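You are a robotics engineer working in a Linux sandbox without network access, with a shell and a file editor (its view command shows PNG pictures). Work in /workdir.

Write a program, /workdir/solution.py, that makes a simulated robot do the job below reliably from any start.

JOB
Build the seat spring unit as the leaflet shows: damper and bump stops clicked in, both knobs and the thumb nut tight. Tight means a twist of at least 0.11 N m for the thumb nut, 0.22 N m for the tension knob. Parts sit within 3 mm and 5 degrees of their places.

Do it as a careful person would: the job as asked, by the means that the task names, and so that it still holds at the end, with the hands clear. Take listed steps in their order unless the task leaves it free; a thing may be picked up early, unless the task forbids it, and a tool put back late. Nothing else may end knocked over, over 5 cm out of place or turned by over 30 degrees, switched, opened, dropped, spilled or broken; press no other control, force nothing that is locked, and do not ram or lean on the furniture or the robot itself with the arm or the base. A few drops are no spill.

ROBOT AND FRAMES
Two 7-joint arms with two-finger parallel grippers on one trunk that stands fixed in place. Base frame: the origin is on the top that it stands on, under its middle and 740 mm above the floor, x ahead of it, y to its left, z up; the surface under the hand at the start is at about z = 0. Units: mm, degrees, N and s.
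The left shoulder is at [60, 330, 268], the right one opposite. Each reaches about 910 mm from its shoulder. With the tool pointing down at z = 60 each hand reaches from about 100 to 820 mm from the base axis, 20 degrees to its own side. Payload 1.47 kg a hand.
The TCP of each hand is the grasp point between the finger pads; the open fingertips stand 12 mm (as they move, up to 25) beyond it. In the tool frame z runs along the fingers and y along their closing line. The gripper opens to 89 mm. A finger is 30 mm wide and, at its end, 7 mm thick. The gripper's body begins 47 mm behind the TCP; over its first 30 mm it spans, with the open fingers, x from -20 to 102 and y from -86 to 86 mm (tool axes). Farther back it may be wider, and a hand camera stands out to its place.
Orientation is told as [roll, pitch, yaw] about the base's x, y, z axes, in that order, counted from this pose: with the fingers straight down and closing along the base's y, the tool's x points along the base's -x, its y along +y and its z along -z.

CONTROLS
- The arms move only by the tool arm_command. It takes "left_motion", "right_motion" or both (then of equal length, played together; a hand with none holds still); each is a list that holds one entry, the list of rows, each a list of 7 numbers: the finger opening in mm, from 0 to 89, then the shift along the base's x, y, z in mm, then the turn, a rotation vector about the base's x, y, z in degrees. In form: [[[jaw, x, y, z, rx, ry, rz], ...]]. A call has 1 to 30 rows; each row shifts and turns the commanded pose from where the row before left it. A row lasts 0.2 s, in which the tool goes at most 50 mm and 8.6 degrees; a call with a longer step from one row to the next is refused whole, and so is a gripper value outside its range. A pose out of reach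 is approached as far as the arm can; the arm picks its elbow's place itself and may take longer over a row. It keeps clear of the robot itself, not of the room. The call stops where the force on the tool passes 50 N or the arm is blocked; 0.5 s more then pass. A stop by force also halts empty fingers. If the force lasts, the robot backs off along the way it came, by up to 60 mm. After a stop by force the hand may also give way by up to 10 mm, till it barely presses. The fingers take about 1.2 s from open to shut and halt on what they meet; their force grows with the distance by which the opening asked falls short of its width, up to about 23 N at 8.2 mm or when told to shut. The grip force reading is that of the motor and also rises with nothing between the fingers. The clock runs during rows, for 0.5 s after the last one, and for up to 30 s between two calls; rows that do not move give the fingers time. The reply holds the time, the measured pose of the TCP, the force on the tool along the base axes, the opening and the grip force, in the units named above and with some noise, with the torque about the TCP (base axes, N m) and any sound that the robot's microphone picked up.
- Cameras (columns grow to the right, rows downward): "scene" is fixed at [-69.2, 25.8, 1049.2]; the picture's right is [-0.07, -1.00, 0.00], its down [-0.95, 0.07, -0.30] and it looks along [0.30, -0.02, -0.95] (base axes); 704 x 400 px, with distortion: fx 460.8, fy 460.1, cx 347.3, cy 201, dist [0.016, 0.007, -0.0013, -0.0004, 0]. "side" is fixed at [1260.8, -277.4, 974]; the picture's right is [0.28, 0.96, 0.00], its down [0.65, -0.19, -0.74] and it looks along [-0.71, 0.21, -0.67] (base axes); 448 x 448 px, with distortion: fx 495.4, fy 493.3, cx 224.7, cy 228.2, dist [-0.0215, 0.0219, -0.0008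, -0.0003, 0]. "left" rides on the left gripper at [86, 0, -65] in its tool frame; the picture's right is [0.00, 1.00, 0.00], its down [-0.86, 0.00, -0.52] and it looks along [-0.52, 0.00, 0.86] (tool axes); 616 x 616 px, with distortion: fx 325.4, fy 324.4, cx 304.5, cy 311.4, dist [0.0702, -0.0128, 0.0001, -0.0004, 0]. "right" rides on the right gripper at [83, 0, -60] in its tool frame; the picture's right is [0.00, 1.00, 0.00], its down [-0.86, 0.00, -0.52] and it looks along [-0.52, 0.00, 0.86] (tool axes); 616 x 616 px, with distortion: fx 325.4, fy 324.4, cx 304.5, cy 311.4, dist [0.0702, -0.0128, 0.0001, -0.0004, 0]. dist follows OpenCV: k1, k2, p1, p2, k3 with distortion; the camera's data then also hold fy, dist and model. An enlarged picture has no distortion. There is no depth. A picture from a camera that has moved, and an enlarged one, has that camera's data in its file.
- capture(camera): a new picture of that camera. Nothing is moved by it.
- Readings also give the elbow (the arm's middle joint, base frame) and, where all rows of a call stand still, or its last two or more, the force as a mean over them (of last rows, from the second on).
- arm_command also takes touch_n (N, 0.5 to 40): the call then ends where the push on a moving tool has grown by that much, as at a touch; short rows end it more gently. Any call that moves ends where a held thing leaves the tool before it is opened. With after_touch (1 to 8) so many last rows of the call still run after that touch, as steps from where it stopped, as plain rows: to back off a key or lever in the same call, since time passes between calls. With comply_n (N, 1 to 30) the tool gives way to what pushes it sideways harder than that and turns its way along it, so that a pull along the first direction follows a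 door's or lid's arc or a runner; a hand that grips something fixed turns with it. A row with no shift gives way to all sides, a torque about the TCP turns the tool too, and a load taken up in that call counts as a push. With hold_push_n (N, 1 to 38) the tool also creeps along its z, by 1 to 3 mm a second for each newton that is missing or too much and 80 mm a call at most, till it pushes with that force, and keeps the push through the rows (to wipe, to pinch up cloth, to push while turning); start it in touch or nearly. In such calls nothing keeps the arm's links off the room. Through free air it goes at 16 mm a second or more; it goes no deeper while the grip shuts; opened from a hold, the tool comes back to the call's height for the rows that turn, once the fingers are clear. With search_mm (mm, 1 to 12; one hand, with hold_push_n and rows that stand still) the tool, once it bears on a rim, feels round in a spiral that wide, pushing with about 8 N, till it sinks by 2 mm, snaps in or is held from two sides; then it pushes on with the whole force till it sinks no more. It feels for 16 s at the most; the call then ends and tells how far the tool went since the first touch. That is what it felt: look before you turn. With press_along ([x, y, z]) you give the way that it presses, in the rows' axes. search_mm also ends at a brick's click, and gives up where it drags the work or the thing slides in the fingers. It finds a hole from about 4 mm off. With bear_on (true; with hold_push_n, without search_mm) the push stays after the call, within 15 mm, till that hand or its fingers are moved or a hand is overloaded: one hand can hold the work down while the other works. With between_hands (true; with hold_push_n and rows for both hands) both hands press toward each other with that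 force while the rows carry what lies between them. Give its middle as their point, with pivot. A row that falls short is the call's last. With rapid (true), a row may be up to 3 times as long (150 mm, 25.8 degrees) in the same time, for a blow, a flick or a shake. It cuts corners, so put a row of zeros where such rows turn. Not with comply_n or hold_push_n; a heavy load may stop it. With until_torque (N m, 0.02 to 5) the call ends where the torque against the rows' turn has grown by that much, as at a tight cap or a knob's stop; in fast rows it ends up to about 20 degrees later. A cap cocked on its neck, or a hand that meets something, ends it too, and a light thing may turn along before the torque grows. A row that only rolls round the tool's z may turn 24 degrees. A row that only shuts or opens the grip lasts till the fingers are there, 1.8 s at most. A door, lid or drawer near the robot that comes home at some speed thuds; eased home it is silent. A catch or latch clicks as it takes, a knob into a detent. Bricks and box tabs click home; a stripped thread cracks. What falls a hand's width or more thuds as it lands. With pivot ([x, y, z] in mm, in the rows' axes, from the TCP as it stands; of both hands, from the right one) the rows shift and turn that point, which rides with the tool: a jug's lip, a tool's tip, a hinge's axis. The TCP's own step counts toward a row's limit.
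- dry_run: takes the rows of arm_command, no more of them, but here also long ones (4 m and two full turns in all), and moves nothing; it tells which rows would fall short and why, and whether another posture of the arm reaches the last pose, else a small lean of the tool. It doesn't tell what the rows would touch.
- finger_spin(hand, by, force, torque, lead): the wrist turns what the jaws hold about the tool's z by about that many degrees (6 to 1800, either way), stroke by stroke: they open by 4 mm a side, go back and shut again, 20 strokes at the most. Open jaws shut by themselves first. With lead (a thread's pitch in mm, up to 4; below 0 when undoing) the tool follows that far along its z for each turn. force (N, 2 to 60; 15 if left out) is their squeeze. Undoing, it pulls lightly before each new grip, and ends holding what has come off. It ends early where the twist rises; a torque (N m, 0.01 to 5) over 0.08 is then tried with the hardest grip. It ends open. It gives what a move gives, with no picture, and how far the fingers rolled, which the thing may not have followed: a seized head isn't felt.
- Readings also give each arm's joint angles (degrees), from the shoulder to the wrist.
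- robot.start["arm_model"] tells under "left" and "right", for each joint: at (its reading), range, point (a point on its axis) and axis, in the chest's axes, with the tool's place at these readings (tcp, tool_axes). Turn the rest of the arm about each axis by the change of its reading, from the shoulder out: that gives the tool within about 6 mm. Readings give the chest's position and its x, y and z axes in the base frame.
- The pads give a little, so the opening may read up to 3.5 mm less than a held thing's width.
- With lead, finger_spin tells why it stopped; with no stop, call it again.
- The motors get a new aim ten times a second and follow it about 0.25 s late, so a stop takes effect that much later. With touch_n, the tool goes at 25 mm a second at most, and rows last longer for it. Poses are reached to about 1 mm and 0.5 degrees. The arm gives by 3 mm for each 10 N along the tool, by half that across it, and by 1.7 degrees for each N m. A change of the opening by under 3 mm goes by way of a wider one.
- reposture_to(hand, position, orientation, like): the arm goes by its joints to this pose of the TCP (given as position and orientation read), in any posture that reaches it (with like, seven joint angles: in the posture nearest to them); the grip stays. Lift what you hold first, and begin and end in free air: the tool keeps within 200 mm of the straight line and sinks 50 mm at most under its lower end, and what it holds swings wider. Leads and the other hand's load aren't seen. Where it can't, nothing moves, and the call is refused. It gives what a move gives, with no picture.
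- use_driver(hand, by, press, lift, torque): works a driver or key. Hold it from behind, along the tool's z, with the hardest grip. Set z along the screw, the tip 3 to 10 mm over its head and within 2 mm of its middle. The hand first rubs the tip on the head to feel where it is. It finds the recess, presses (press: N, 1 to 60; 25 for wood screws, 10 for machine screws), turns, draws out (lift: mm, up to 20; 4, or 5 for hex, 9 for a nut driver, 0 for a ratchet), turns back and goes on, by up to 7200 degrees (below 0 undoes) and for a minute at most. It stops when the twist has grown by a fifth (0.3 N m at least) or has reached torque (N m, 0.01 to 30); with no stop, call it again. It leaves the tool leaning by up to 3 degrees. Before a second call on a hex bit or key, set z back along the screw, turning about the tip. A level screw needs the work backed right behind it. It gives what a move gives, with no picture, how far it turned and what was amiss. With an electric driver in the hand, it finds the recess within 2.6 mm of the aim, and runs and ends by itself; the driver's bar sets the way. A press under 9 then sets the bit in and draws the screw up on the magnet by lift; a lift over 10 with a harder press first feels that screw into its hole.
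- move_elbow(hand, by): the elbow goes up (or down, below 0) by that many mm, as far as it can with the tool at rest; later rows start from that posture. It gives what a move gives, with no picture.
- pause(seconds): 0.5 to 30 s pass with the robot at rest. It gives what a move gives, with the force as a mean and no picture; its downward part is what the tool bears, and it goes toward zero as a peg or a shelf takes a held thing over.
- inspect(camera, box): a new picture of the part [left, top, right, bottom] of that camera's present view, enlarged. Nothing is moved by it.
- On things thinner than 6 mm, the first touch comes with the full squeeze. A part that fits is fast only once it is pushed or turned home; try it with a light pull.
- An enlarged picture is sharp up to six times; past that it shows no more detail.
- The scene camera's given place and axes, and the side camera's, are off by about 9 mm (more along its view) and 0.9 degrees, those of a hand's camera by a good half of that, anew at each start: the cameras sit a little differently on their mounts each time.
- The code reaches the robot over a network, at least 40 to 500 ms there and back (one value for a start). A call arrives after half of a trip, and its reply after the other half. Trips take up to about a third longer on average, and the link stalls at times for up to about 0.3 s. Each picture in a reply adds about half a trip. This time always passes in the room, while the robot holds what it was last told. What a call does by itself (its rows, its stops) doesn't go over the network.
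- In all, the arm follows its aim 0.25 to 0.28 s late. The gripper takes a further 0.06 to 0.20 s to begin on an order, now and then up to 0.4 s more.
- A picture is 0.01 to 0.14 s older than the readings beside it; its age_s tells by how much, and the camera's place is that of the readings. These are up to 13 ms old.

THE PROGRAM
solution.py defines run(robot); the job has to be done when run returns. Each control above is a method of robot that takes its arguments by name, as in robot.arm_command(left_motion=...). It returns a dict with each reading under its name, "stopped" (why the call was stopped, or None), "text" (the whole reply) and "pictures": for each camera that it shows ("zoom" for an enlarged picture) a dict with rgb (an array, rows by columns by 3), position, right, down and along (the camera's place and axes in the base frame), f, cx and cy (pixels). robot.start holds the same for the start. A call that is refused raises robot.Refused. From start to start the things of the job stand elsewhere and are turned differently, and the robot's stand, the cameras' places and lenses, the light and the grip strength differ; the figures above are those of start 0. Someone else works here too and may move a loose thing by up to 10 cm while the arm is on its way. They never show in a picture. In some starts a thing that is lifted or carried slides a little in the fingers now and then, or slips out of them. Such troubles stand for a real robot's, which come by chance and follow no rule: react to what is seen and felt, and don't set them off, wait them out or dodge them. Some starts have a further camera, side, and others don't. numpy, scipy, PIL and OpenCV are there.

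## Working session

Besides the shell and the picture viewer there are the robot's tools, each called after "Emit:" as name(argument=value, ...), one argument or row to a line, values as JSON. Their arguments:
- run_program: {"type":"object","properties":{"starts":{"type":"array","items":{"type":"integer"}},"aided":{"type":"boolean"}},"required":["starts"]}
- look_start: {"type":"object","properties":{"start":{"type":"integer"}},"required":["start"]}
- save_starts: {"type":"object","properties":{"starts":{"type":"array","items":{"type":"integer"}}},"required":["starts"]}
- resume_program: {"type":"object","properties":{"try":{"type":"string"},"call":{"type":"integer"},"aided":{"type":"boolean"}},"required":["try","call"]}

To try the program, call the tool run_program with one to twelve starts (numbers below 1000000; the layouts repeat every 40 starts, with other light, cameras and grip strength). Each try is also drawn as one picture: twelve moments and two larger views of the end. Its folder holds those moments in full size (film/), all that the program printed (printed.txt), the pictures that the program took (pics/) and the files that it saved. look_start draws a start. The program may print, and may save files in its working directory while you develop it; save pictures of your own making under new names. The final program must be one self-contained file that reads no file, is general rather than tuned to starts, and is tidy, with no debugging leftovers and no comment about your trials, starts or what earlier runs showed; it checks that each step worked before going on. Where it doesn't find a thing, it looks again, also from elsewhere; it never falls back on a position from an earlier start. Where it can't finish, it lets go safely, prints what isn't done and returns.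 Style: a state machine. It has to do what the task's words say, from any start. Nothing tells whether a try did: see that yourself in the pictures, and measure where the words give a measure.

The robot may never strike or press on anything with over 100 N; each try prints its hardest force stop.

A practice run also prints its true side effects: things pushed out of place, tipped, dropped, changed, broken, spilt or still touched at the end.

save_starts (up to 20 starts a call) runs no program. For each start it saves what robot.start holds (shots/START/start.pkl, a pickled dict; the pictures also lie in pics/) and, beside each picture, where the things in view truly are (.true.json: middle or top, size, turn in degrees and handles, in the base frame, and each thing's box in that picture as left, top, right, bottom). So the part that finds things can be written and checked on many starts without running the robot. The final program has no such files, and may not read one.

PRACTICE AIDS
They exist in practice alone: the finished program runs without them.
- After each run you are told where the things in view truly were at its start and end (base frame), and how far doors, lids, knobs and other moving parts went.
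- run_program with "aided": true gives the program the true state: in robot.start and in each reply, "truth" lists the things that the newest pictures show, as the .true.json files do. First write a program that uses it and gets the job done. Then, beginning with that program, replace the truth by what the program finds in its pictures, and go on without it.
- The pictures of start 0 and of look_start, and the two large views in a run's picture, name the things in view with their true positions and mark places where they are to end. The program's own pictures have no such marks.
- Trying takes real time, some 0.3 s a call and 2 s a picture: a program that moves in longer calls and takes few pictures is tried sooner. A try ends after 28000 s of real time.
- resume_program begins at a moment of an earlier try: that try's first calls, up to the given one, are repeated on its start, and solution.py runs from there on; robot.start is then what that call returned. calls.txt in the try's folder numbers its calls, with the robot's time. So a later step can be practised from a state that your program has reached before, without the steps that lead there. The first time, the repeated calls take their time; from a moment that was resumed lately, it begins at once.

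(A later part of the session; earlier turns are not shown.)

```bash
cd /workdir; wc -l src/*.py solution.py; ls runs | tail -5
```

```text
    69 src/a_head.py
   151 src/b_shapes.py
   106 src/c_parts.py
   217 src/d_view.py
   330 src/e_arm.py
   312 src/f_find.py
   216 src/g_plan.py
   382 src/h_job.py
  1818 solution.py
  3601 total
009_start24
009_start8
010_start13
010_start24
010_start8
```

```bash
cd /workdir; cat src/h_job.py
```

```text
# ---------------------------------------------------------------- the job

class Job:
    """The state machine. Each state is a method that gives the next state, or None at the end."""

    def __init__(self, robot):
        self.things = [Thing("clamp", CLAMP, pose()), Thing("pole", POLE, pose())]
        self.arms = [Arm(robot, name, self.things) for name in HANDS]
        self.arms[0].other, self.arms[1].other = self.arms[::-1]
        self.base = self.part = self.plan = self.goal = None
        self.views, self.blanks, self.attempts = [], [], 0

    def run(self):
        state = self.survey
        while state:
            try:
                state = state()
            except Trouble as trouble:
                note("TROUBLE", state.__name__, str(trouble)[:150])
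                print(f"{state.__name__}: {trouble}")
                self.attempts += 1
                state = self.recover if self.base and self.attempts < 14 else self.finish

    # What is known

    def parts(self, kind):
        return [thing for thing in self.things if thing.kind is kind]

    def open_seats(self, kind):
        return [seat for seat in kind.seats if not any(part.home and part.seat == seat for part in self.parts(kind))]

    def others(self, thing):
        return [other for other in self.things if other is not thing]

    def height_over_seat(self):
        return self.part.pose[2, 3] - self.goal[2, 3]

    def best_viewpoint(self, point, distance):
        """The arm that sees the point best from about this far, and its pose and posture for that; or None."""
        found = [(arm, *viewpoint) for arm in self.arms for viewpoint in [arm.viewpoint(point, distance)] if viewpoint]
        return min(found, key=lambda entry: entry[3] + entry[0].parked)[:3] if found else None

    def close_up(self, arm, part, margin=40):
        return arm.look() if part.kind is BRACKET else arm.look(part.middle, 2 * part.shape.radius + margin)

    # States: getting to know the table

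    def survey(self):
        for arm in self.arms:
            arm.lift(max(0, 380 - arm.pose[2, 3]))
        for azimuths in ((-45, -10), (25, 60)):
            for arm, azimuth in itertools.product(self.arms, azimuths):
                arm.swing(arm.around(azimuth, 470, 390, 15))
                self.views.append(arm.look())
            place = find_base(self.views)
            if place is not None:
                break
        else:
            raise Trouble("the base is nowhere to be seen")
        for arm in self.arms:
            place, _ = calibrate(arm, [view for view in self.views if view.arm is arm], place)
        self.base = Thing("base", BASE, place)
        self.things += [self.base, Thing("leaflet", LEAFLET, find_leaflet(self.views, place))]
        return self.calibrate_cameras

    def calibrate_cameras(self):
        for arm in self.arms[::-1]:
            for yaw, along in zip((45, 135, 225, 315), 2 * POSTS):
                point = apply(self.base.pose, [along, 0, 30])
                viewpoint = arm.viewpoint(point, 290, bearing(self.base.pose[:, 0]) + yaw)
                if viewpoint:
                    arm.swing(*viewpoint[:2])
                    self.views.append(arm.look())
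            self.base.pose, support = calibrate(arm, [view for view in self.views if view.arm is arm], self.base.pose)
            note("calibrated", arm.name, round(support, 2), self.base.pose[:3, 3], bearing(self.base.pose[:, 0]))
        return self.take_stock

    def take_stock(self):
        """Looks round, first where a part was last known to be, until all the parts are found."""
        passes = [(self.part.middle, 140, 0.4), (self.part.middle, 320, 0.35)] if self.part else []
        for centre, reach, least in passes + [(self.base.middle, 480, 0.35), (self.base.middle, 750, 0.15)]:
            self.scan(centre, reach)
            self.spot_things(least)
            missing = [kind.name for kind in LEAFLET_ORDER if len(self.parts(kind)) < len(kind.seats)]
            note("missing", missing, len(self.views))
            if not missing:
                return self.choose
        print("not found:", ", ".join(missing))
        return self.choose

    def scan(self, centre, reach):
        """Takes views of what has not yet been seen well of the table, so far round the centre."""
        points = np.c_[GRID[::25, ::25].reshape(-1, 2), np.full(GRID[::25, ::25, 0].size, 30)]
        points = points[(np.linalg.norm((points - centre)[:, :2], axis=1) < reach) & (points[:, 0] > 20)]
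        points = points[clearance(self.things, points[:, None], np.zeros(1)) > 10]
        while True:
            for view in self.views:
                points = points[~(view.sees(points, self.things) & (view.worth(points) > 0.5))]
            points = points[np.array([not off_table(self.views, point, self.things) for point in points], bool)]
            if not len(points):
                return
            near = np.linalg.norm(points - points[:, None], axis=2) < 200
            group = points[near[near.sum(1).argmax()]]
            aim = min(group, key=lambda point: np.linalg.norm(point - group.mean(0)))
            points = points[np.linalg.norm(points - aim, axis=1) > 110]
            viewpoint = self.best_viewpoint(aim, 360)
            if viewpoint:
                arm, tool, joints = viewpoint
                arm.swing(tool, joints)
                self.views.append(arm.look())

    def spot_things(self, least):
        for item in (("rack", RACK, "white"), BRACKET, ("rest", REST, "wood"),
                     SPRING, CUP, DAMPER, BUFFER, KNOB, STOP, NUT, BUSH):
            found = []
            if isinstance(item, Kind):
                count = len(item.seats) - len(self.parts(item))
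                blanks = [place for kind, place in self.blanks if kind is item]
                found = find_parts(self.views, item, count, self.things, blanks, least) if count else []
            elif all(thing.name != item[0] for thing in self.things):
                found = [thing for thing in [find_furniture(self.views, *item, self.things)] if thing]
            for thing in found:
                thing.sure &= self.part is None
                note("found" if self.part is None else "again", thing.name, thing.middle, round(thing.tilt), round(getattr(thing, "score", 0), 2))
            self.things += found

    def look_over(self):
        """Finds out how a part lies, from two sides."""
        part = self.part
        core = apply(part.pose, part.kind.core)
        viewpoint = self.best_viewpoint(core, 300 if part.kind is BRACKET else 250)
        if not viewpoint:
            self.blanks.append((part.kind, core))
            return self.search
        arm, tool, joints = viewpoint
        arm.grip(WIDE)
        arm.swing(tool, joints)
        views = [self.close_up(arm, part, 90)]
        viewpoint = arm.viewpoint(core, 250, bearing(-tool[:, 0]) + 120)
        if viewpoint:
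            arm.swing(*viewpoint[:2])
            views.append(self.close_up(arm, part, 90))
        if part.kind is BRACKET:
            place, score = examine_bracket(views, part.pose, self.others(part))
        else:
            place, score = examine(views, part.kind, core, self.others(part), True)
        if score < 0.4:
            note("look_over failed", score)
            self.blanks.append((part.kind, core))
            return self.search
        note("look_over", part.name, apply(place, part.shape.middle), round(angle_between(place[:3, 2], Z)), round(bearing(place[:3, 2])), score)
        part.pose, part.sure = place, True
        return self.choose

    def search(self):
        """Forgets where the part was, and all the old views."""
        self.things[:] = self.others(self.part)
        self.views = []
        self.attempts += 1
        for arm in self.arms:
            arm.grip(WIDE)
        return self.take_stock if self.attempts < 14 else self.finish

    # States: one part

    def choose(self):
        """Picks the next part in the leaflet's order, and the way to handle it."""
        kind = next((kind for kind in LEAFLET_ORDER if self.open_seats(kind)), None)
        parts = [part for part in self.parts(kind) if not part.home] if kind else []
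        self.attempts += 1
        if not parts or self.attempts > 14:
            return self.finish
        begun = [part for part in parts if part.seat is not None]
        doubtful = [part for part in parts if not part.sure]
        if begun:
            plans = [(plan_regrip(self.arms, begun[0]), begun[0])]
        elif doubtful:
            self.part = doubtful[0]
            return self.look_over
        else:
            plans = [(make_plan(self.arms, part, self.base, self.open_seats(kind), self.things), part) for part in parts]
        plans = [pair for pair in plans if pair[0]]
        if not plans:
            print(f"no way to take the {kind.name}")
            return self.finish
        self.plan, self.part = min(plans, key=lambda pair: pair[0].cost + 4 * (pair[0].seat is None))
        self.part.pose = self.plan.pick.tool @ self.plan.pinch.hold
        note("plan", kind.name, self.plan.arm.name, self.plan.seat, round(self.plan.cost, 1), "lean", round(angle_between(self.plan.pinch.hold[:3, 2], -Z)), "drop", self.plan.place.drop)
        return self.approach

    def approach(self):
        """Hovers over the part and makes sure that it is still there."""
        plan, part, arm = self.plan, self.part, self.plan.arm
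        arm.grip(plan.pinch.width + GAP)
        hover = shifted(plan.pick.tool, plan.pick.rise * Z)
        arm.swing(hover, plan.pick.joints)
        if part.seat is not None:
            return self.pick
        view, things = self.close_up(arm, part), self.others(part)
        spread = [3, 3, 3, 4, 4, 2] if part.kind is BRACKET else [4, 4, 0, 0, 0, 10 * (part.tilt > 10 or part.kind is KNOB)]
        place, score = judged([view], part.kind, slid(view, part.shape, part.pose, things, 10)[0], things, spread)
        note("seen", place[:3, 3], place[:3, 3] - part.pose[:3, 3], round(angle_between(place[:3, 2], Z)), round(score, 2))
        if score < 0.5:
            part.sure = False
            return self.search
        part.pose = place
        plan.pick = pick_station(arm, part, plan.pinch, place[None])
        return self.pick if plan.pick else self.choose

    def pick(self):
        plan, part, arm = self.plan, self.part, self.plan.arm
        arm.glide(shifted(plan.pick.tool, min(plan.pick.rise, 55) * Z))
        if not arm.glide(plan.pick.tool, touch_n=6) and arm.pose[2, 3] > plan.pick.tool[2, 3] + 2:
            raise Trouble(f"the fingers met something on the way to the {part.name}")
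        arm.settle()
        if part.seat is not None and part.kind in THREADS:
            return self.tighten
        arm.grip(0)
        note("gripped", arm.width, arm.force)
        if abs(arm.width - plan.pinch.width + 1) > 3.5:
            raise Trouble(f"the fingers did not close on the {part.name} as they should")
        miss = apply(inverse(arm.pose), plan.pick.tool[:3, 3])
        arm.load, arm.hold, arm.sounds = part, shifted(plan.pinch.hold, miss * [1, 0, 1]), ""
        part.pose = arm.pose @ arm.hold
        if part.seat is not None:
            return self.insert
        if not arm.lift(plan.pick.rise):
            raise Trouble(f"the {part.name} is stuck")
        return self.carry

    def carry(self):
        """Takes the part to just above its place, and measures there how it sits in the fingers."""
        plan, part, arm = self.plan, self.part, self.plan.arm
        arm.swing(shifted(plan.place.tool, plan.place.rise * Z), plan.place.joints)
        self.goal = plan.place.tool @ plan.pinch.hold
        view = self.close_up(arm, part, 40)
        hold, support = find_hold(view, part.kind, arm.hold, [])
        note("held", (hold - arm.hold)[:3, 3], turn_between(arm.hold, hold), round(support, 2), arm.width)
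        if support > 0.4:
            arm.hold, part.pose = hold, arm.pose @ hold
        return self.set_down if plan.seat is None else self.line_up

    def set_down(self):
        arm = self.plan.arm
        arm.glide(shifted(self.goal, 12 * Z) @ inverse(arm.hold))
        arm.lift(-13, 2, touch_n=3)
        self.part.pose = shifted(arm.pose @ arm.hold, -self.height_over_seat() * Z)
        self.let_go()
        return self.choose

    def let_go(self):
        plan, arm = self.plan, self.plan.arm
        arm.load = None
        arm.grip(plan.pinch.width + GAP)
        arm.lift(plan.place.tool[2, 3] + plan.place.rise - arm.pose[2, 3])

    def line_up(self):
        """Brings the part to just above its hole, post or rod."""
        plan, part, arm = self.plan, self.part, self.plan.arm
        place, support = refine([arm.look()], BASE, self.base.pose, self.others(self.base), [2, 2, 0, 0, 0, 0.3], [3, 2, 1.2, 0.8])
        note("base", place[:3, 3] - self.base.pose[:3, 3], turn_between(self.base.pose, place)[2].round(2), round(support, 2))
        if support > 0.45:
            self.goal = place @ inverse(self.base.pose) @ self.goal
        if not arm.glide(shifted(self.goal, (part.kind.entry + 6 - self.goal[2, 3]) * Z) @ inverse(arm.hold)):
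            raise Trouble(f"the {part.name} met something")
        arm.settle()
        note("over", (part.pose - self.goal)[:3, 3], turn_between(self.goal, part.pose))
        return self.insert

    def lower(self, end):
        """Lowers the part till it is so high over its seat or gets no further; tells whether it got there."""
        arm = self.plan.arm
        for _ in range(5):
            before = self.height_over_seat()
            arm.lift(end - before - 1, 3 if before - end < 45 else 40, touch_n=9)
            note("down", (part_ := self.part.pose - self.goal)[:3, 3], arm.force, bool(arm.stopped), arm.sounds)
            if self.height_over_seat() < end + 1:
                return True
            if before - self.height_over_seat() < 0.7:
                break
        return False

    def insert(self):
        """Lowers the part into or over its counterpart, feeling for the way in where it bears on the rim."""
        plan, part, arm = self.plan, self.part, self.plan.arm
        kind = part.kind
        end = THREADS[kind][2] if kind in THREADS else plan.place.drop
        if not self.lower(end) and "snap" not in arm.sounds and not (kind in CLICKING and part.pose[2, 3] < kind.entry - 4):
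            if self.height_over_seat() > end + 2.5:
                arm.play(arm.still(2), hold_push_n=10, search_mm=4, press_along=[0, 0, -1])
                arm.aim = arm.pose
                note("searched", (part.pose - self.goal)[:3, 3], arm.force, arm.stopped, arm.sounds)
                self.lower(end)
        if part.pose[2, 3] > kind.entry - 2.5:
            raise Trouble(f"the {part.name} does not go in")
        return self.click if kind in CLICKING else self.release

    def click(self):
        """Pushes the part home; where no click is heard, a light pull tells whether it is fast."""
        arm = self.plan.arm
        for force in (18, 28):
            if "snap" not in arm.sounds:
                arm.lift(-self.height_over_seat() - 0.4 * force, 2, touch_n=force)
                note("pushed", (self.part.pose - self.goal)[:3, 3], arm.force, bool(arm.stopped), arm.sounds)
        if "snap" not in arm.sounds and arm.lift(5, 1, touch_n=4):
            raise Trouble(f"the {self.part.name} has not clicked in")
        return self.release

    def release(self):
        self.let_go()
        self.part.seat = self.plan.seat
        self.part.pose = shifted(self.goal, THREADS[self.part.kind][2] * Z) if self.part.kind in THREADS else self.goal
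        return self.check

    def check(self):
        """Looks whether the part sits where it should."""
        part, arm = self.part, self.plan.arm
        kind, things = part.kind, self.others(part)
        view = self.close_up(arm, part)
        spread = [0.5, 0.5, 4, 0, 0, 10 if kind is KNOB else 0.5 * (kind is BRACKET)]
        place, support = refine([view], part.shape, part.pose, things, spread, [5, 3, 2, 1.2, 0.8])
        note("check", place[:3, 3] - part.pose[:3, 3], round(support, 2))
        if support < 0.4:
            part.seat = None
            return self.search
        if kind in THREADS:
            part.pose = shifted(place, (part.pose - place)[:3, 3] * [1, 1, 0])
        if kind not in THREADS or part.home:
            part.home = place[2, 3] - kind.height < 2
            if part.home:
                self.attempts = 0
            else:
                part.pose = shifted(part.pose, (place - part.pose)[2, 3] * Z)
        return self.choose

    def tighten(self):
        """Screws the knob or the nut down until the twist shows that it is tight."""
        plan, part, arm = self.plan, self.part, self.plan.arm
        pitch, tight, _ = THREADS[part.kind]
        start = arm.pose[2, 3]
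        for _ in range(6):
            arm.call("finger_spin", hand=arm.name, by=1800, torque=tight + 0.13, lead=pitch)
            note("spin", (arm.pose - plan.pick.tool)[:3, 3], arm.text.split("chest axes")[1][55:].replace("\n", " | "))
            if "stopped:" in arm.text:
                break
        part.home = "rose to the torque" in arm.text
        part.pose = shifted(part.pose, (arm.pose[2, 3] - start) * Z)
        arm.aim, arm.jaw = arm.pose, arm.width
        self.let_go()
        part.pose = part.pose @ pose(turn=bearing((inverse(part.pose) @ arm.pose @ plan.pinch.hold)[:, 0]) * Z)
        return self.check

    # States: when something went wrong, and at the end

    def recover(self):
        """Backs the hand out; goes on with the part if it is still in the fingers, or else looks for it."""
        if not self.plan:
            return self.search
        plan, arm = self.plan, self.plan.arm
        arm.aim = arm.pose
        if not arm.load:
            arm.grip(min(max(arm.width, plan.pinch.width) + GAP, WIDE))
        if not arm.parked:
            hover = plan.place.tool[2, 3] + plan.place.rise if arm.load else 150
            arm.lift(max(hover - arm.pose[2, 3], 0))
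        return self.carry if arm.load else self.search

    def finish(self):
        for arm in self.arms:
            try:
                arm.park()
            except Trouble as trouble:
                print(trouble)
        for kind in LEAFLET_ORDER:
            if self.open_seats(kind):
                print(f"not done: {len(self.open_seats(kind))} x {kind.name}")


def run(robot):
    Job(robot).run()
```

```bash
cd /workdir; cat src/a_head.py src/b_shapes.py src/c_parts.py
```

```text
"""Builds the seat spring unit with two arms, as a state machine.

Lengths are in mm, angles in degrees, forces in N; poses are 4x4 matrices in the base frame.
"""
import functools
import itertools
from dataclasses import dataclass, field

import cv2
import numpy as np
from scipy.spatial.transform import Rotation

HANDS = ("left", "right")
X, Y, Z = np.eye(3)


class Trouble(Exception):
    """A step did not work out; the state machine decides how to go on."""


# ---------------------------------------------------------------- poses

def unit(v):
    return v / np.maximum(np.linalg.norm(v, axis=-1, keepdims=True), 1e-9)


def pose(place=(0, 0, 0), turn=(0, 0, 0)):
    """The pose with this place and this rotation vector."""
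    m = np.eye(4)
    m[:3, :3] = cv2.Rodrigues(np.radians(np.array(turn, float)))[0]
    m[:3, 3] = place
    return m


def apply(m, points):
    return np.asarray(points) @ m[:3, :3].T + m[:3, 3]


def inverse(m):
    return np.linalg.inv(m)


def shifted(m, by):
    return pose(by) @ m


def turn_between(a, b):
    """The rotation vector, in base axes, that turns pose a into pose b."""
    return Rotation.from_matrix(b[:3, :3] @ a[:3, :3].T).as_rotvec(degrees=True)


def angle_between(u, v):
    return float(np.degrees(np.arccos(np.clip(unit(u) @ unit(v), -1, 1))))


def bearing(v):
    return float(np.degrees(np.arctan2(v[1], v[0])))


def wrap(angle, period=360):
    return (angle + period / 2) % period - period / 2


def tool_pose(place, yaw, pitch=0.0, roll=0.0):
    """The tool pose for an orientation as the robot tells it."""
    m = pose(place)
    m[:3, :3] = Rotation.from_euler("xyz", [roll, pitch, yaw], degrees=True).as_matrix() * [-1, 1, -1]
    return m


# ---------------------------------------------------------------- solids

def polygon_distance(corners, points):
    """Signed distance of 2-D points from a polygon, below 0 inside."""
    side = np.roll(corners, -1, 0) - corners
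    dx, dy = points[:, :1] - corners[:, 0], points[:, 1:] - corners[:, 1]
    share = np.clip((dx * side[:, 0] + dy * side[:, 1]) / (side ** 2).sum(1), 0, 1)
    gap = np.sqrt(((dx - share * side[:, 0]) ** 2 + (dy - share * side[:, 1]) ** 2).min(1))
    straddles = (dy >= 0) != (dy >= side[:, 1])
    crosses = straddles & ((dx * side[:, 1] - dy * side[:, 0] < 0) == (side[:, 1] > 0))
    return np.where(crosses.sum(1) % 2, -gap, gap)


def circle(radius, x=0.0, count=32):
    a = np.arange(count) * 2 * np.pi / count
    return np.c_[x + radius * np.cos(a), radius * np.sin(a)]


def plate(length, width, corner=0.0):
    """The anticlockwise outline of a rectangle, with its corners cut off."""
    x, y = length / 2, width / 2
    half = [(x, -y + corner), (x, y - corner), (x - corner, y), (-x + corner, y)] if corner else [(x, -y), (x, y)]
    return np.r_[half, -np.array(half)]


def line_points(a, b, step):
    count = int(np.ceil(np.linalg.norm(b - a) / step))
    share = (np.arange(count)[:, None] + 0.5) / count
    return np.c_[a + share * (b - a), np.tile(unit(b - a), (count, 1))]


class Turned:
    """A solid of revolution, from its anticlockwise (radius, height) profile, with its axis at x."""

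    def __init__(self, profile, x=0.0, sides=True):
        self.profile, self.origin, self.sides = np.array(profile, float), x * X, sides
        self.run = np.roll(self.profile, -1, 0) - self.profile
        self.normals = unit(self.run[:, ::-1] * [1, -1])
        (_, bottom), (radius, top) = self.profile.min(0), self.profile.max(0)
        self.low, self.high = np.array([x - radius, -radius, bottom]), np.array([x + radius, radius, top])
        self.section = self.profile.copy()
        self.section[self.profile[:, 0] == 0, 0] = -radius
        rings = [np.c_[circle(r, x, 24), np.full(24, h)] for r, h in self.profile]
        self.hulls = [np.r_[a, b] for a, b, (out, _) in zip(rings, rings[1:], self.normals) if out > 0.05]

    def distance(self, points):
        p = points - self.origin
        return polygon_distance(self.section, np.c_[np.hypot(p[:, 0], p[:, 1]), p[:, 2]])

    def edges(self, eye, step):
        """Points with their tangents on the rims and flanks that an eye at this place may see."""
        eye = eye - self.origin
        far, toward = np.hypot(*eye[:2]) + 1e-6, np.arctan2(eye[1], eye[0])
        found = []
        for k, (r, h) in enumerate(self.profile):
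            if r == 0:
                continue
            count = max(12, int(2 * np.pi * r / step))
            a = (np.arange(count) + 0.5) * 2 * np.pi / count
            facing = self.normals[[k - 1, k]] @ np.array([far * np.cos(a) - r, np.full(count, eye[2] - h)])
            a = a[(facing > 0).any(0)] + toward
            found.append(np.c_[r * np.cos(a), r * np.sin(a), h + 0 * a, -np.sin(a), np.cos(a), 0 * a])
            out, up = self.normals[k]
            grazing = (out * r - up * (eye[2] - h)) / (out * far) if out > 0.05 else 2
            if abs(grazing) < 1 and self.sides:
                for a in toward + np.array([-1, 1]) * np.arccos(grazing):
                    lift = np.array([[np.cos(a), np.sin(a), 0], Z])
                    found.append(line_points(self.profile[k] @ lift, (self.profile[k] + self.run[k]) @ lift, step))
        return np.vstack(found) + np.r_[self.origin, 0, 0, 0]


class Slab:
    """A flat solid between two heights: an anticlockwise outline, less the holes in it."""

    def __init__(self, outline, bottom, top, holes=()):
        self.outline, self.holes = np.array(outline, float), holes
        self.low, self.high = np.r_[self.outline.min(0), bottom], np.r_[self.outline.max(0), top]
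        ring = np.vstack([np.linspace(a, b, int(np.linalg.norm(b - a) / 25) + 1, endpoint=False)
                          for a, b in zip(self.outline, np.roll(self.outline, -1, 0))])
        levels = np.linspace(bottom, top, int((top - bottom) / 25) + 2)
        self.hulls = [np.vstack([np.c_[ring, np.full(len(ring), level)] for level in levels])]

    def distance(self, points):
        flat = polygon_distance(self.outline, points[:, :2])
        for hole in self.holes:
            flat = np.maximum(flat, -polygon_distance(hole, points[:, :2]))
        both = np.c_[flat, np.maximum(self.low[2] - points[:, 2], points[:, 2] - self.high[2])]
        return np.linalg.norm(np.maximum(both, 0), axis=1) + np.minimum(both.max(1), 0)

    def edges(self, eye, step):
        found = []
        for ring in (self.outline, *(hole[::-1] for hole in self.holes)):
            closed = np.r_[ring, ring[:1]]
            run = np.diff(closed, axis=0)
            length = np.r_[0, np.cumsum(np.linalg.norm(run, axis=1))]
            count = max(12, int(length[-1] / step))
            at = (np.arange(count) + 0.5) * length[-1] / count
            flat = np.c_[np.interp(at, length, closed[:, 0]), np.interp(at, length, closed[:, 1])]
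            way = unit(run)[np.searchsorted(length, at) - 1]
            wall_seen = ((eye[:2] - flat) * way[:, ::-1]) @ [1, -1] > 0
            for height, face_seen in ((self.low[2], eye[2] < self.low[2]), (self.high[2], eye[2] > self.high[2])):
                found.append(np.c_[flat, height + 0 * at, way, 0 * at][wall_seen | face_seen])
        return np.vstack(found)


class Shape:
    """Solids that form one rigid thing."""

    def __init__(self, *solids):
        self.solids = solids
        self.low, self.high = np.min([s.low for s in solids], 0), np.max([s.high for s in solids], 0)
        self.middle, self.radius = (self.low + self.high) / 2, np.linalg.norm(self.high - self.low) / 2
        self.hulls = [hull for solid in solids for hull in solid.hulls]
        self.corners = np.array(list(itertools.product(*zip(self.low, self.high))))

    def distance(self, points, limit):
        """Signed distance of the points from the shape; it is not worked out beyond the limit."""
        gap = np.full(len(points), float(limit))
        for solid in self.solids:
            near = np.flatnonzero(((points > solid.low - limit) & (points < solid.high + limit)).all(1))
            if len(near):
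                gap[near] = np.minimum(gap[near], solid.distance(points[near]))
        return gap

    def hides(self, points, eye):
        """Which of the points this shape hides from the eye."""
        way, far = unit(eye - points) + 1e-9, np.linalg.norm(eye - points, axis=1)
        hidden = np.zeros(len(points), bool)
        for solid in self.solids:
            bounds = (np.array([solid.low, solid.high])[:, None] - points) / way
            enter, leave = np.maximum(bounds.min(0).max(1), 0), np.minimum(bounds.max(0).min(1), far)
            near = np.flatnonzero((leave > enter) & ~hidden)
            if len(near):
                steps = enter[near, None] + (leave - enter)[near, None] * np.linspace(0.12, 0.98, 16) ** 2
                samples = points[near, None] + steps[..., None] * way[near, None]
                hidden[near] = (solid.distance(samples.reshape(-1, 3)).reshape(len(near), -1) < -0.12).any(1)
        return hidden

    def edges(self, eye, step):
        found = np.vstack([solid.edges(eye, step) for solid in self.solids])
        return found[~self.hides(found[:, :3], eye)]

    def spheres(self):
        """Small spheres (x, y, z, radius) along the shape's rims and flanks."""
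        eyes = 1000 * np.array([(1, 0, 1), (-1, 0, -1), (0, 1, 1), (0, -1, -1)])
        points = np.vstack([solid.edges(eye, 4)[:, :3] for solid in self.solids for eye in eyes])
        points = points[np.unique(np.round(points / (self.radius / 12 + 5)), axis=0, return_index=True)[1]]
        return np.c_[points, np.full(len(points), 0.5)]


# ---------------------------------------------------------------- the things of the job

PLATE_TOP, POST_X, POST_TOP, STOP_X, ROD_TOP = 12, 100, 127, 48, 122
POST = [(0, PLATE_TOP), (5, PLATE_TOP), (5, POST_TOP - 1.5), (4, POST_TOP), (0, POST_TOP)]
BOSS = [(3.6, 5), (8.8, 5), (8.8, 24), (3.6, 24)]
STAR = circle(1, count=48) * (20.8 + 1.6 * np.cos(np.arange(48) * np.pi / 4))[:, None]

BASE = Shape(Slab(plate(280, 100, 12), 0, PLATE_TOP, [circle(4.5, STOP_X), circle(4.5, -STOP_X)]),
             Turned(POST, POST_X), Turned(POST, -POST_X),
             Turned([(13.5, PLATE_TOP), (19, PLATE_TOP), (19, 26), (15.5, 26), (13.5, 24)]))
RACK = Shape(Slab(plate(164, 104, 4), 0, 18))
REST = Shape(Slab(plate(124, 14), 0, 12), *(Slab(plate(14, 56) + (x, 0), 0, 12) for x in (-69, 69)))
LEAFLET = Shape(Slab([(0, 0), (193, 0), (151, 265)], -210, 210))
BOARD, BOARD_IN_LEAFLET = Shape(Slab(plate(302, 420) + (154, 0), -3, 0)), pose(turn=60 * Z) @ pose(turn=-90 * X)
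COLUMN = Shape(Turned([(0, 0), (64, 0), (64, 10), (48, 12), (50, 170), (75, 230), (75, 330), (0, 330)]))
CLAMP = Shape(Turned([(0, 0), (50, 0), (50, 70), (85, 70), (85, 120), (0, 120)]))
POLE = Shape(Turned([(0, 0), (35, 0), (35, 1200), (0, 1200)], -20))


@dataclass(frozen=True)
class Kind:
    """A kind of part. Its frame lies in the middle of its lower end, with z up as it is mounted."""
    name: str
    colour: str
    shape: Shape
    tilts: tuple  # how far it is tilted in the ways that it can lie other than upright
    band: tuple  # where the fingers take it: from and to which height, and how wide it is there
    seats: tuple  # how far along the base its places are
    height: float  # how high above the table it sits when mounted
    entry: float  # the height at which it meets its hole, post or rod

    @property
    def core(self):
        """The middle of that piece of it which has its colour."""
        return 27 * Z if self.colour == "blue" else self.shape.middle


def turned(*profile):
    return Shape(Turned(profile))


POSTS = (POST_X, -POST_X)
DAMPER = Kind("damper", "blue",
              turned((0, 0), (12, 0), (13, 1.3), (13, 52), (10, 55), (5, 55), (5, 74), (9, 74), (9, 77), (4, 77),
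                     (4, 108), (3, 110), (0, 110)), (90,), (1, 52, 26), (0,), PLATE_TOP, 26)
STOP = Kind("bump stop", "black",
            turned((0, 0), (2.8, 0), (4, 1.6), (4, 8.5), (12, 8.5), (12, 28.5), (8, 45), (5, 47), (0, 47)),
            (90, 180), (8.5, 28.5, 24), (STOP_X, -STOP_X), 3.5, PLATE_TOP)
CUP = Kind("spring cup", "yellow", turned((5.7, 0), (25, 0), (25, 5), (15, 5), (15, 16), (12, 19), (5.7, 19)),
           (133, 180), (5, 16, 30), POSTS, PLATE_TOP, POST_TOP)
SPRING = Kind("spring", "red", turned((16, 0), (21.7, 0), (21.7, 72), (16, 72)),
              (90,), (0, 72, 44), POSTS, 17, POST_TOP)
BRACKET = Kind("bracket", "green",
               Shape(Slab(plate(256, 48, 10), 0, 5, [circle(10.4, POST_X), circle(10.4, -POST_X), circle(4.6)]),
                     Turned(BOSS, STOP_X), Turned(BOSS, -STOP_X)), (), (0, 5, 48), (0,), 89, ROD_TOP)
BUSH = Kind("guide bush", "white",
            turned((5.8, 0), (8.7, 0), (9.9, 1.8), (9.9, 14), (15, 14), (15, 27), (14, 28), (5.8, 28)),
            (68, 90, 180), (14, 27, 30), POSTS, 80, POST_TOP)
KNOB = Kind("tension knob", "black",
            Shape(Turned([(5.8, 0), (10, 0), (10, 12), (5.8, 12)]), Slab(STAR, 12, 21.7),
                  Turned([(6, 21.7), (6.3, 21.7), (6, 23)])), (45, 180), (12, 22, 39), POSTS, 108, POST_TOP)
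BUFFER = Kind("rubber buffer", "orange",
              turned((4.6, 1), (5.6, 0), (12, 0), (14, 2), (14, 10), (12, 12), (5.6, 12), (4.6, 11)),
              (90,), (1, 11.5, 28), (0,), 94, ROD_TOP)
NUT = Kind("thumb nut", "yellow", turned((4.4, 0), (9, 0), (9, 5), (14.1, 5), (14.1, 17), (4.4, 17)),
           (45, 90, 180), (5, 17, 28), (0,), 106, ROD_TOP)
LEAFLET_ORDER = (DAMPER, STOP, CUP, SPRING, BRACKET, BUSH, KNOB, BUFFER, NUT)
CLICKING = (DAMPER, STOP)
THREADS = {KNOB: (1.5, 0.22, 9.5), NUT: (1.25, 0.11, 7.5)}  # pitch, twist in N m that counts as tight, length


@dataclass(eq=False)
class Thing:
    name: str
    shape: Shape
    pose: np.ndarray
    kind: Kind = None
    seat: float = None  # how far along the base it sits, once it is on its post or in its hole
    home: bool = False  # whether it is all the way there, and fast if it has to be
    sure: bool = False  # whether it is known well enough how it lies

    @property
    def middle(self):
        return apply(self.pose, self.shape.middle)

    @property
    def tilt(self):
        return angle_between(self.pose[:3, 2], Z)

    def hides(self, points, eye):
        back = inverse(self.pose)
        return self.shape.hides(apply(back, points), apply(back, eye))


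def clearance(things, centres, radii, limit=30):
    """For each set of spheres, how far it keeps from the things; it is not worked out beyond the limit."""
    points, reach = centres.reshape(-1, 3), limit + radii.max()
    gap = np.full(len(points), reach)
    for thing in things:
        corners = apply(thing.pose, thing.shape.corners)
        near = np.flatnonzero(((points > corners.min(0) - reach) & (points < corners.max(0) + reach)).all(1))
        if len(near):
            gap[near] = np.minimum(gap[near], thing.shape.distance(apply(inverse(thing.pose), points[near]), reach))
    return np.minimum((gap.reshape(centres.shape[:-1]) - radii).min(-1), limit)
```

```bash
cd /workdir; cat src/d_view.py; cat dev/dbg.py dev/build.sh dev/d.sh dev/rec.py
```

```text
# ---------------------------------------------------------------- pictures

HUES = dict(red=(-12, 12, 0.4), orange=(14, 31, 0.5), wood=(30, 41, 0.3), yellow=(36, 66, 0.5), green=(110, 160, 0.25),
            blue=(200, 240, 0.3))


class View:
    """A picture from an arm's camera, with the tool's pose at that moment."""

    def __init__(self, picture, arm):
        self.rgb, self.arm, self.tool = np.ascontiguousarray(picture["rgb"]), arm, arm.pose
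        self.hand = np.r_[finger_spheres(arm.width), hand_spheres(arm.width)]
        self.focal = np.array([picture["f"], picture.get("fy", picture["f"])])
        self.centre = np.array([picture["cx"], picture["cy"]]) - 0.5
        self.dist = np.array(picture.get("dist", np.zeros(5)), float)
        self.size = np.array(self.rgb.shape[1::-1])
        self.blurred = {}

    @property
    def pose(self):
        return self.tool @ self.arm.mount

    @property
    def eye(self):
        return self.pose[:3, 3]

    def behind_hand(self, points):
        """Which of the points the hand hides."""
        eye = self.arm.mount[:3, 3]
        sight, centres = apply(inverse(self.tool), points) - eye, self.hand[:, :3] - eye
        far = np.linalg.norm(sight, axis=1)[:, None]
        along = np.clip(sight @ centres.T / far, 0, far)
        return ((centres ** 2).sum(1) - 2 * along * (sight @ centres.T) / far + along ** 2 < self.hand[:, 3] ** 2).any(1)

    def pixels(self, local):
        """Where points, given in the camera's frame, lie in the picture."""
        x, y = np.moveaxis(np.clip(local[..., :2] / np.maximum(local[..., 2:], 1e-3), -1.6, 1.6), -1, 0)
        k1, k2, p1, p2, k3 = self.dist
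        r = x * x + y * y
        gain = 1 + r * (k1 + r * (k2 + r * k3))
        bent = [x * gain + 2 * p1 * x * y + p2 * (r + 2 * x * x), y * gain + p1 * (r + 2 * y * y) + 2 * p2 * x * y]
        return np.stack(bent, -1) * self.focal + self.centre

    def project(self, points):
        return self.pixels(apply(inverse(self.pose), points))

    def shows(self, pixels, margin=1):
        return ((pixels >= margin) & (pixels <= self.size - 1 - margin)).all(-1)

    def rays(self, pixels):
        matrix = np.array([[self.focal[0], 0, self.centre[0]], [0, self.focal[1], self.centre[1]], [0, 0, 1]])
        flat = cv2.undistortPoints(np.array(pixels, float).reshape(-1, 1, 2), matrix, self.dist)[:, 0]
        return unit(np.c_[flat, np.ones(len(flat))] @ self.pose[:3, :3].T)

    def on_level(self, pixels, height):
        """The points at this height that the pixels show."""
        rays = self.rays(pixels)
        return self.eye + rays * ((height - self.eye[2]) / np.minimum(rays[:, 2:], -0.05))

    def scale(self, point):
        """Pixels per mm at this point."""
        return self.focal[0] / max(apply(inverse(self.pose), point)[2], 20)

    def worth(self, points):
        """Pixels per mm of the table at these points, in the way in which it is foreshortened."""
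        sight = self.eye - points
        return self.focal[0] * sight[..., 2] / (sight ** 2).sum(-1)

    def sees(self, points, things):
        """Which of the points lie in the picture and are hidden neither by the hand nor by one of the things."""
        seen = self.shows(self.project(points), 12) & ~self.behind_hand(points)
        for thing in things:
            seen[seen] = ~thing.hides(points[seen], self.eye)
        return seen

    def silhouette(self, shape, place, mask=None):
        """Marks the pixels that the shape covers."""
        mask = np.zeros(self.rgb.shape[:2], np.uint8) if mask is None else mask
        for hull in shape.hulls:
            local = apply(inverse(self.pose) @ place, hull)
            if (local[:, 2] > 10).sum() > 2:
                corners = cv2.convexHull(np.round(8 * self.pixels(local[local[:, 2] > 10])).astype(np.int32))
                cv2.fillConvexPoly(mask, corners, 1, shift=3)
        return mask

    def free(self, things=()):
        """Marks the pixels that neither the hand nor one of the things covers."""
        mask = np.zeros(self.rgb.shape[:2], np.uint8)
        for thing in things:
            self.silhouette(thing.shape, thing.pose, mask)
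        return (cv2.dilate(mask, np.ones((5, 5))) == 0) & self.past_hand

    def past_hand(self):
        coarse = np.stack(np.meshgrid(*(np.arange(3.5, size, 8) for size in self.size)), -1)
        hidden = self.behind_hand(self.eye + 300 * self.rays(coarse)).reshape(coarse.shape[:2]).astype(np.uint8)
        return cv2.resize(cv2.dilate(hidden, np.ones((3, 3))), tuple(self.size), interpolation=cv2.INTER_NEAREST) == 0

    def hsv(self):
        """Hue, saturation and brightness, with the table's colour as grey of brightness 1."""
        smooth = cv2.GaussianBlur(self.rgb.astype(np.float32), (0, 0), max(0.6, self.focal[0] / 1000))
        hue, saturation, value = cv2.split(cv2.cvtColor(smooth / np.float32(self.arm.white), cv2.COLOR_RGB2HSV))
        table = value[(saturation < 0.05) & (value > 90) & (value < 225) & self.free(self.arm.things)]
        return wrap(hue - 150) + 150, saturation, value / (np.median(table) if len(table) > 3000 else 145)

    def coloured(self, colour):
        """Marks the pixels that have this colour."""
        hue, saturation, value = self.hsv
        if colour == "white":
            return (saturation < 0.25) & (value > 1.2)
        if colour == "black":
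            plate_shows = ~self.free([thing for thing in self.arm.things if thing.shape is BASE]) & self.past_hand
            plate_value = np.median(value[plate_shows]) if plate_shows.any() else 0
            return (saturation < 0.25) & (value < np.where(plate_shows, 0.7 * plate_value, 0.62))
        low, high, least = HUES[colour]
        return (hue > low) & (hue < high) & (saturation > least - 0.2 * (value > 1.45)) & (value > 0.15)

    def sample(self, pixels, blur):
        """The picture's colours at these pixels, on a scale that makes dark and bright edges alike."""
        blur = 2 ** (round(2 * np.log2(max(blur, 0.7))) / 2)
        if blur not in self.blurred:
            self.blurred[blur] = np.log(cv2.GaussianBlur(self.rgb.astype(np.float32), (0, 0), blur) + 40)
        grid = np.asarray(pixels, np.float32).reshape(len(pixels), -1, 2)
        colours = cv2.remap(self.blurred[blur], grid, None, cv2.INTER_LINEAR, borderMode=cv2.BORDER_REPLICATE)
        return colours.reshape(*pixels.shape[:-1], 3)


class Outline:
    """The edges that a shape shows in one view, and the picture's edges that answer to them."""

    def __init__(self, view, shape, place, screens=(), step=None):
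        self.view = view
        self.scale = view.scale(apply(place, shape.middle))
        edges = shape.edges(apply(inverse(place), view.eye), step or max(shape.radius / 45, 1.5 / self.scale))
        points = apply(place, edges[:, :3])
        pixels = view.project(points)
        along = view.project(points + 0.2 * edges[:, 3:] @ place[:3, :3].T) - pixels
        keep = view.shows(pixels, 3) & ~view.behind_hand(points)
        for screen in screens:
            keep[keep] = ~screen.hides(points[keep], view.eye)
        self.share_seen = keep.mean() if len(keep) else 0.0
        self.points, self.pixels, self.normals = edges[keep, :3], pixels[keep], unit(along[keep, ::-1] * [1, -1])

    def contrast(self, pixels, blur):
        """How strongly the colour changes across the model's edges, if they lay at these pixels (0 to 1)."""
        across = self.normals[:, None] * max(blur, 0.8)
        change = self.view.sample(pixels + across, blur) - self.view.sample(pixels - across, blur)
        change = np.linalg.norm(change, axis=-1)
        return change / (change + 0.2)

    def best_shift(self, reach):
        """The shift in the picture, of up to so many mm, that lays the outline on the most edges."""
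        shift, span = np.zeros(2), reach * self.scale
        while True:
            pitch = max(span / 10, 0.5)
            steps = np.arange(-span, span + 1e-6, pitch)
            tries = shift + np.stack(np.meshgrid(steps, steps), -1).reshape(-1, 2)
            shift = tries[self.contrast(self.pixels[:, None] + tries, 0.6 * pitch).mean(0).argmax()]
            span = 2 * pitch
            if pitch < max(0.3 * self.scale, 0.6):
                return shift

    def match(self, reach):
        """Finds for each point the likeliest edge within so many mm; gives its offset and its strength."""
        span = max(reach * self.scale, 2.5)
        steps = np.linspace(-span, span, 25)
        blur = max(span / 10, 0.1 * self.scale)
        strength = self.contrast(self.pixels[:, None] + steps[:, None] * self.normals[:, None], blur)
        before, here, after = strength[:, :-2], strength[:, 1:-1], strength[:, 2:]
        worth = here * (here >= before) * (here > after) * np.exp(-1.5 * (steps[1:-1] / span) ** 2)
        best = np.arange(len(worth)), worth.argmax(1)
        bend = np.minimum(before[best] - 2 * here[best] + after[best], -1e-6)
        nudge = np.clip(0.5 * (before[best] - after[best]) / bend, -0.5, 0.5)
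        return steps[1:-1][best[1]] + nudge * (steps[1] - steps[0]), here[best] * (worth[best] > 0)


def align(views, shape, model, spread, reaches, screens=(), start=0.0):
    """Fits parameters so that the shape's edges lie on those in the views.

    model(x, view) gives the shape's pose. `spread` tells how far each parameter may be from its start. Gives the
    parameters and how well the edges are borne out, from 0 to 1.
    """
    spread = np.array(spread, float)
    start = start + 0 * spread
    x, support = start.copy(), 0.0
    for reach in reaches:
        found = []
        for view in views:
            outline = Outline(view, shape, model(x, view), screens)
            if len(outline.points) >= 8:
                found.append((outline, *outline.match(reach)))
        if not found:
            return x, 0.0

        def misses(x):
            parts = []
            for outline, offset, _ in found:
                pixels = outline.view.project(apply(model(x, outline.view), outline.points))
                parts.append((((pixels - outline.pixels) * outline.normals).sum(1) - offset) / outline.scale)
            return np.concatenate(parts)

        strength = np.concatenate([s for _, _, s in found])
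        grain = np.concatenate([np.full(len(s), 0.08 + 0.3 / o.scale) for o, _, s in found])
        miss = misses(x)
        slopes = np.stack([(misses(x + 1e-3 * d) - miss) / 1e-3 for d in np.diag(spread)], 1)
        change = np.zeros(len(x))
        for width in np.geomspace(1, 0.25, 6) * reach:
            left = miss + slopes @ change
            weight = strength ** 2 / (1 + (left / np.maximum(width, grain)) ** 2) ** 2 / grain ** 2
            change = -np.linalg.solve((slopes.T * weight) @ slopes + np.eye(len(x)),
                                      (slopes.T * weight) @ miss + (x - start) / spread)
        x = x + change * spread
        support = float(np.mean((abs(miss + slopes @ change) < 2.5 * grain) * np.minimum(strength / 0.25, 1)))
    return x, support


def note(*a):
    clock = next((r['clock'] for _, _, r in REC.log[::-1] if 'clock' in r), 0)
    with open('dbg.txt', 'a') as f:
        print(f"[{len(REC.log)-1} {clock:.0f}s]", *[round(float(x), 2) if isinstance(x, (float, np.floating)) else x for x in a], file=f)
#!/bin/bash
# build.sh [extra dev files]: with arguments adds the recorder
cd /workdir
if [ $# = 0 ]; then cat src/*.py > solution.py; else cat src/*.py "$@" dev/rec.py > solution.py; fi
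python -m py_compile solution.py
#!/bin/bash
# d.sh RUN [pattern]: condensed notes
grep -v -E "found|^$" $(ls -d /workdir/runs/$1 | tail -1)/dbg.txt | sed -E 's/stopped in row ([0-9]+) \((left|right) hand\):/STOP/; s/the force on the tool changed by as much as was asked/touch/; s/; the commanded pose.*//; s/ +/ /g; s/\[ /[/g; s/ \]/]/g' | cut -c1-${2:-170}

# ---- development recorder
import pickle as _pk, time as _tm, traceback as _tb
np.set_printoptions(precision=1, suppress=True, linewidth=200)
class _Rec:
    def __init__(s, robot):
        s._r, s.Refused, s.start, s.log = robot, robot.Refused, robot.start, []
        s._add('start', {}, robot.start)
    def _add(s, name, k, r):
        r = dict(r, real=_tm.time(), cpu=_tm.process_time())
        if 'pictures' in r: r['pictures'] = {c: {a: b for a, b in p.items() if a != 'rgb'} for c, p in r['pictures'].items()}
        s.log.append((name, k, r))
    def __getattr__(s, name):
        def f(**k):
            k0 = _tm.time()
            try: r = getattr(s._r, name)(**k)
            except s.Refused as e:
                s.log.append((name, k, {'refused': str(e)})); raise
            s._add(name, k, r); s.log[-1][2]['took'] = _tm.time() - k0
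            if len(s.log) % 40 == 0: _pk.dump(s.log, open('log.pkl', 'wb'))
            return r
        return f
_run = run
def run(robot):
    global REC
    REC = rec = _Rec(robot); t = _tm.time()
    try: _run(rec)
    except Exception as e: note(_tb.format_exc()[-900:]); print('CRASH', repr(e)[:100])
    finally:
        _pk.dump(rec.log, open('log.pkl', 'wb')); print('calls', len(rec.log), 'real', round(_tm.time() - t), 'cpu', round(_tm.process_time()), 'began', _tm.strftime('%H:%M:%S', _tm.gmtime(t)))
```

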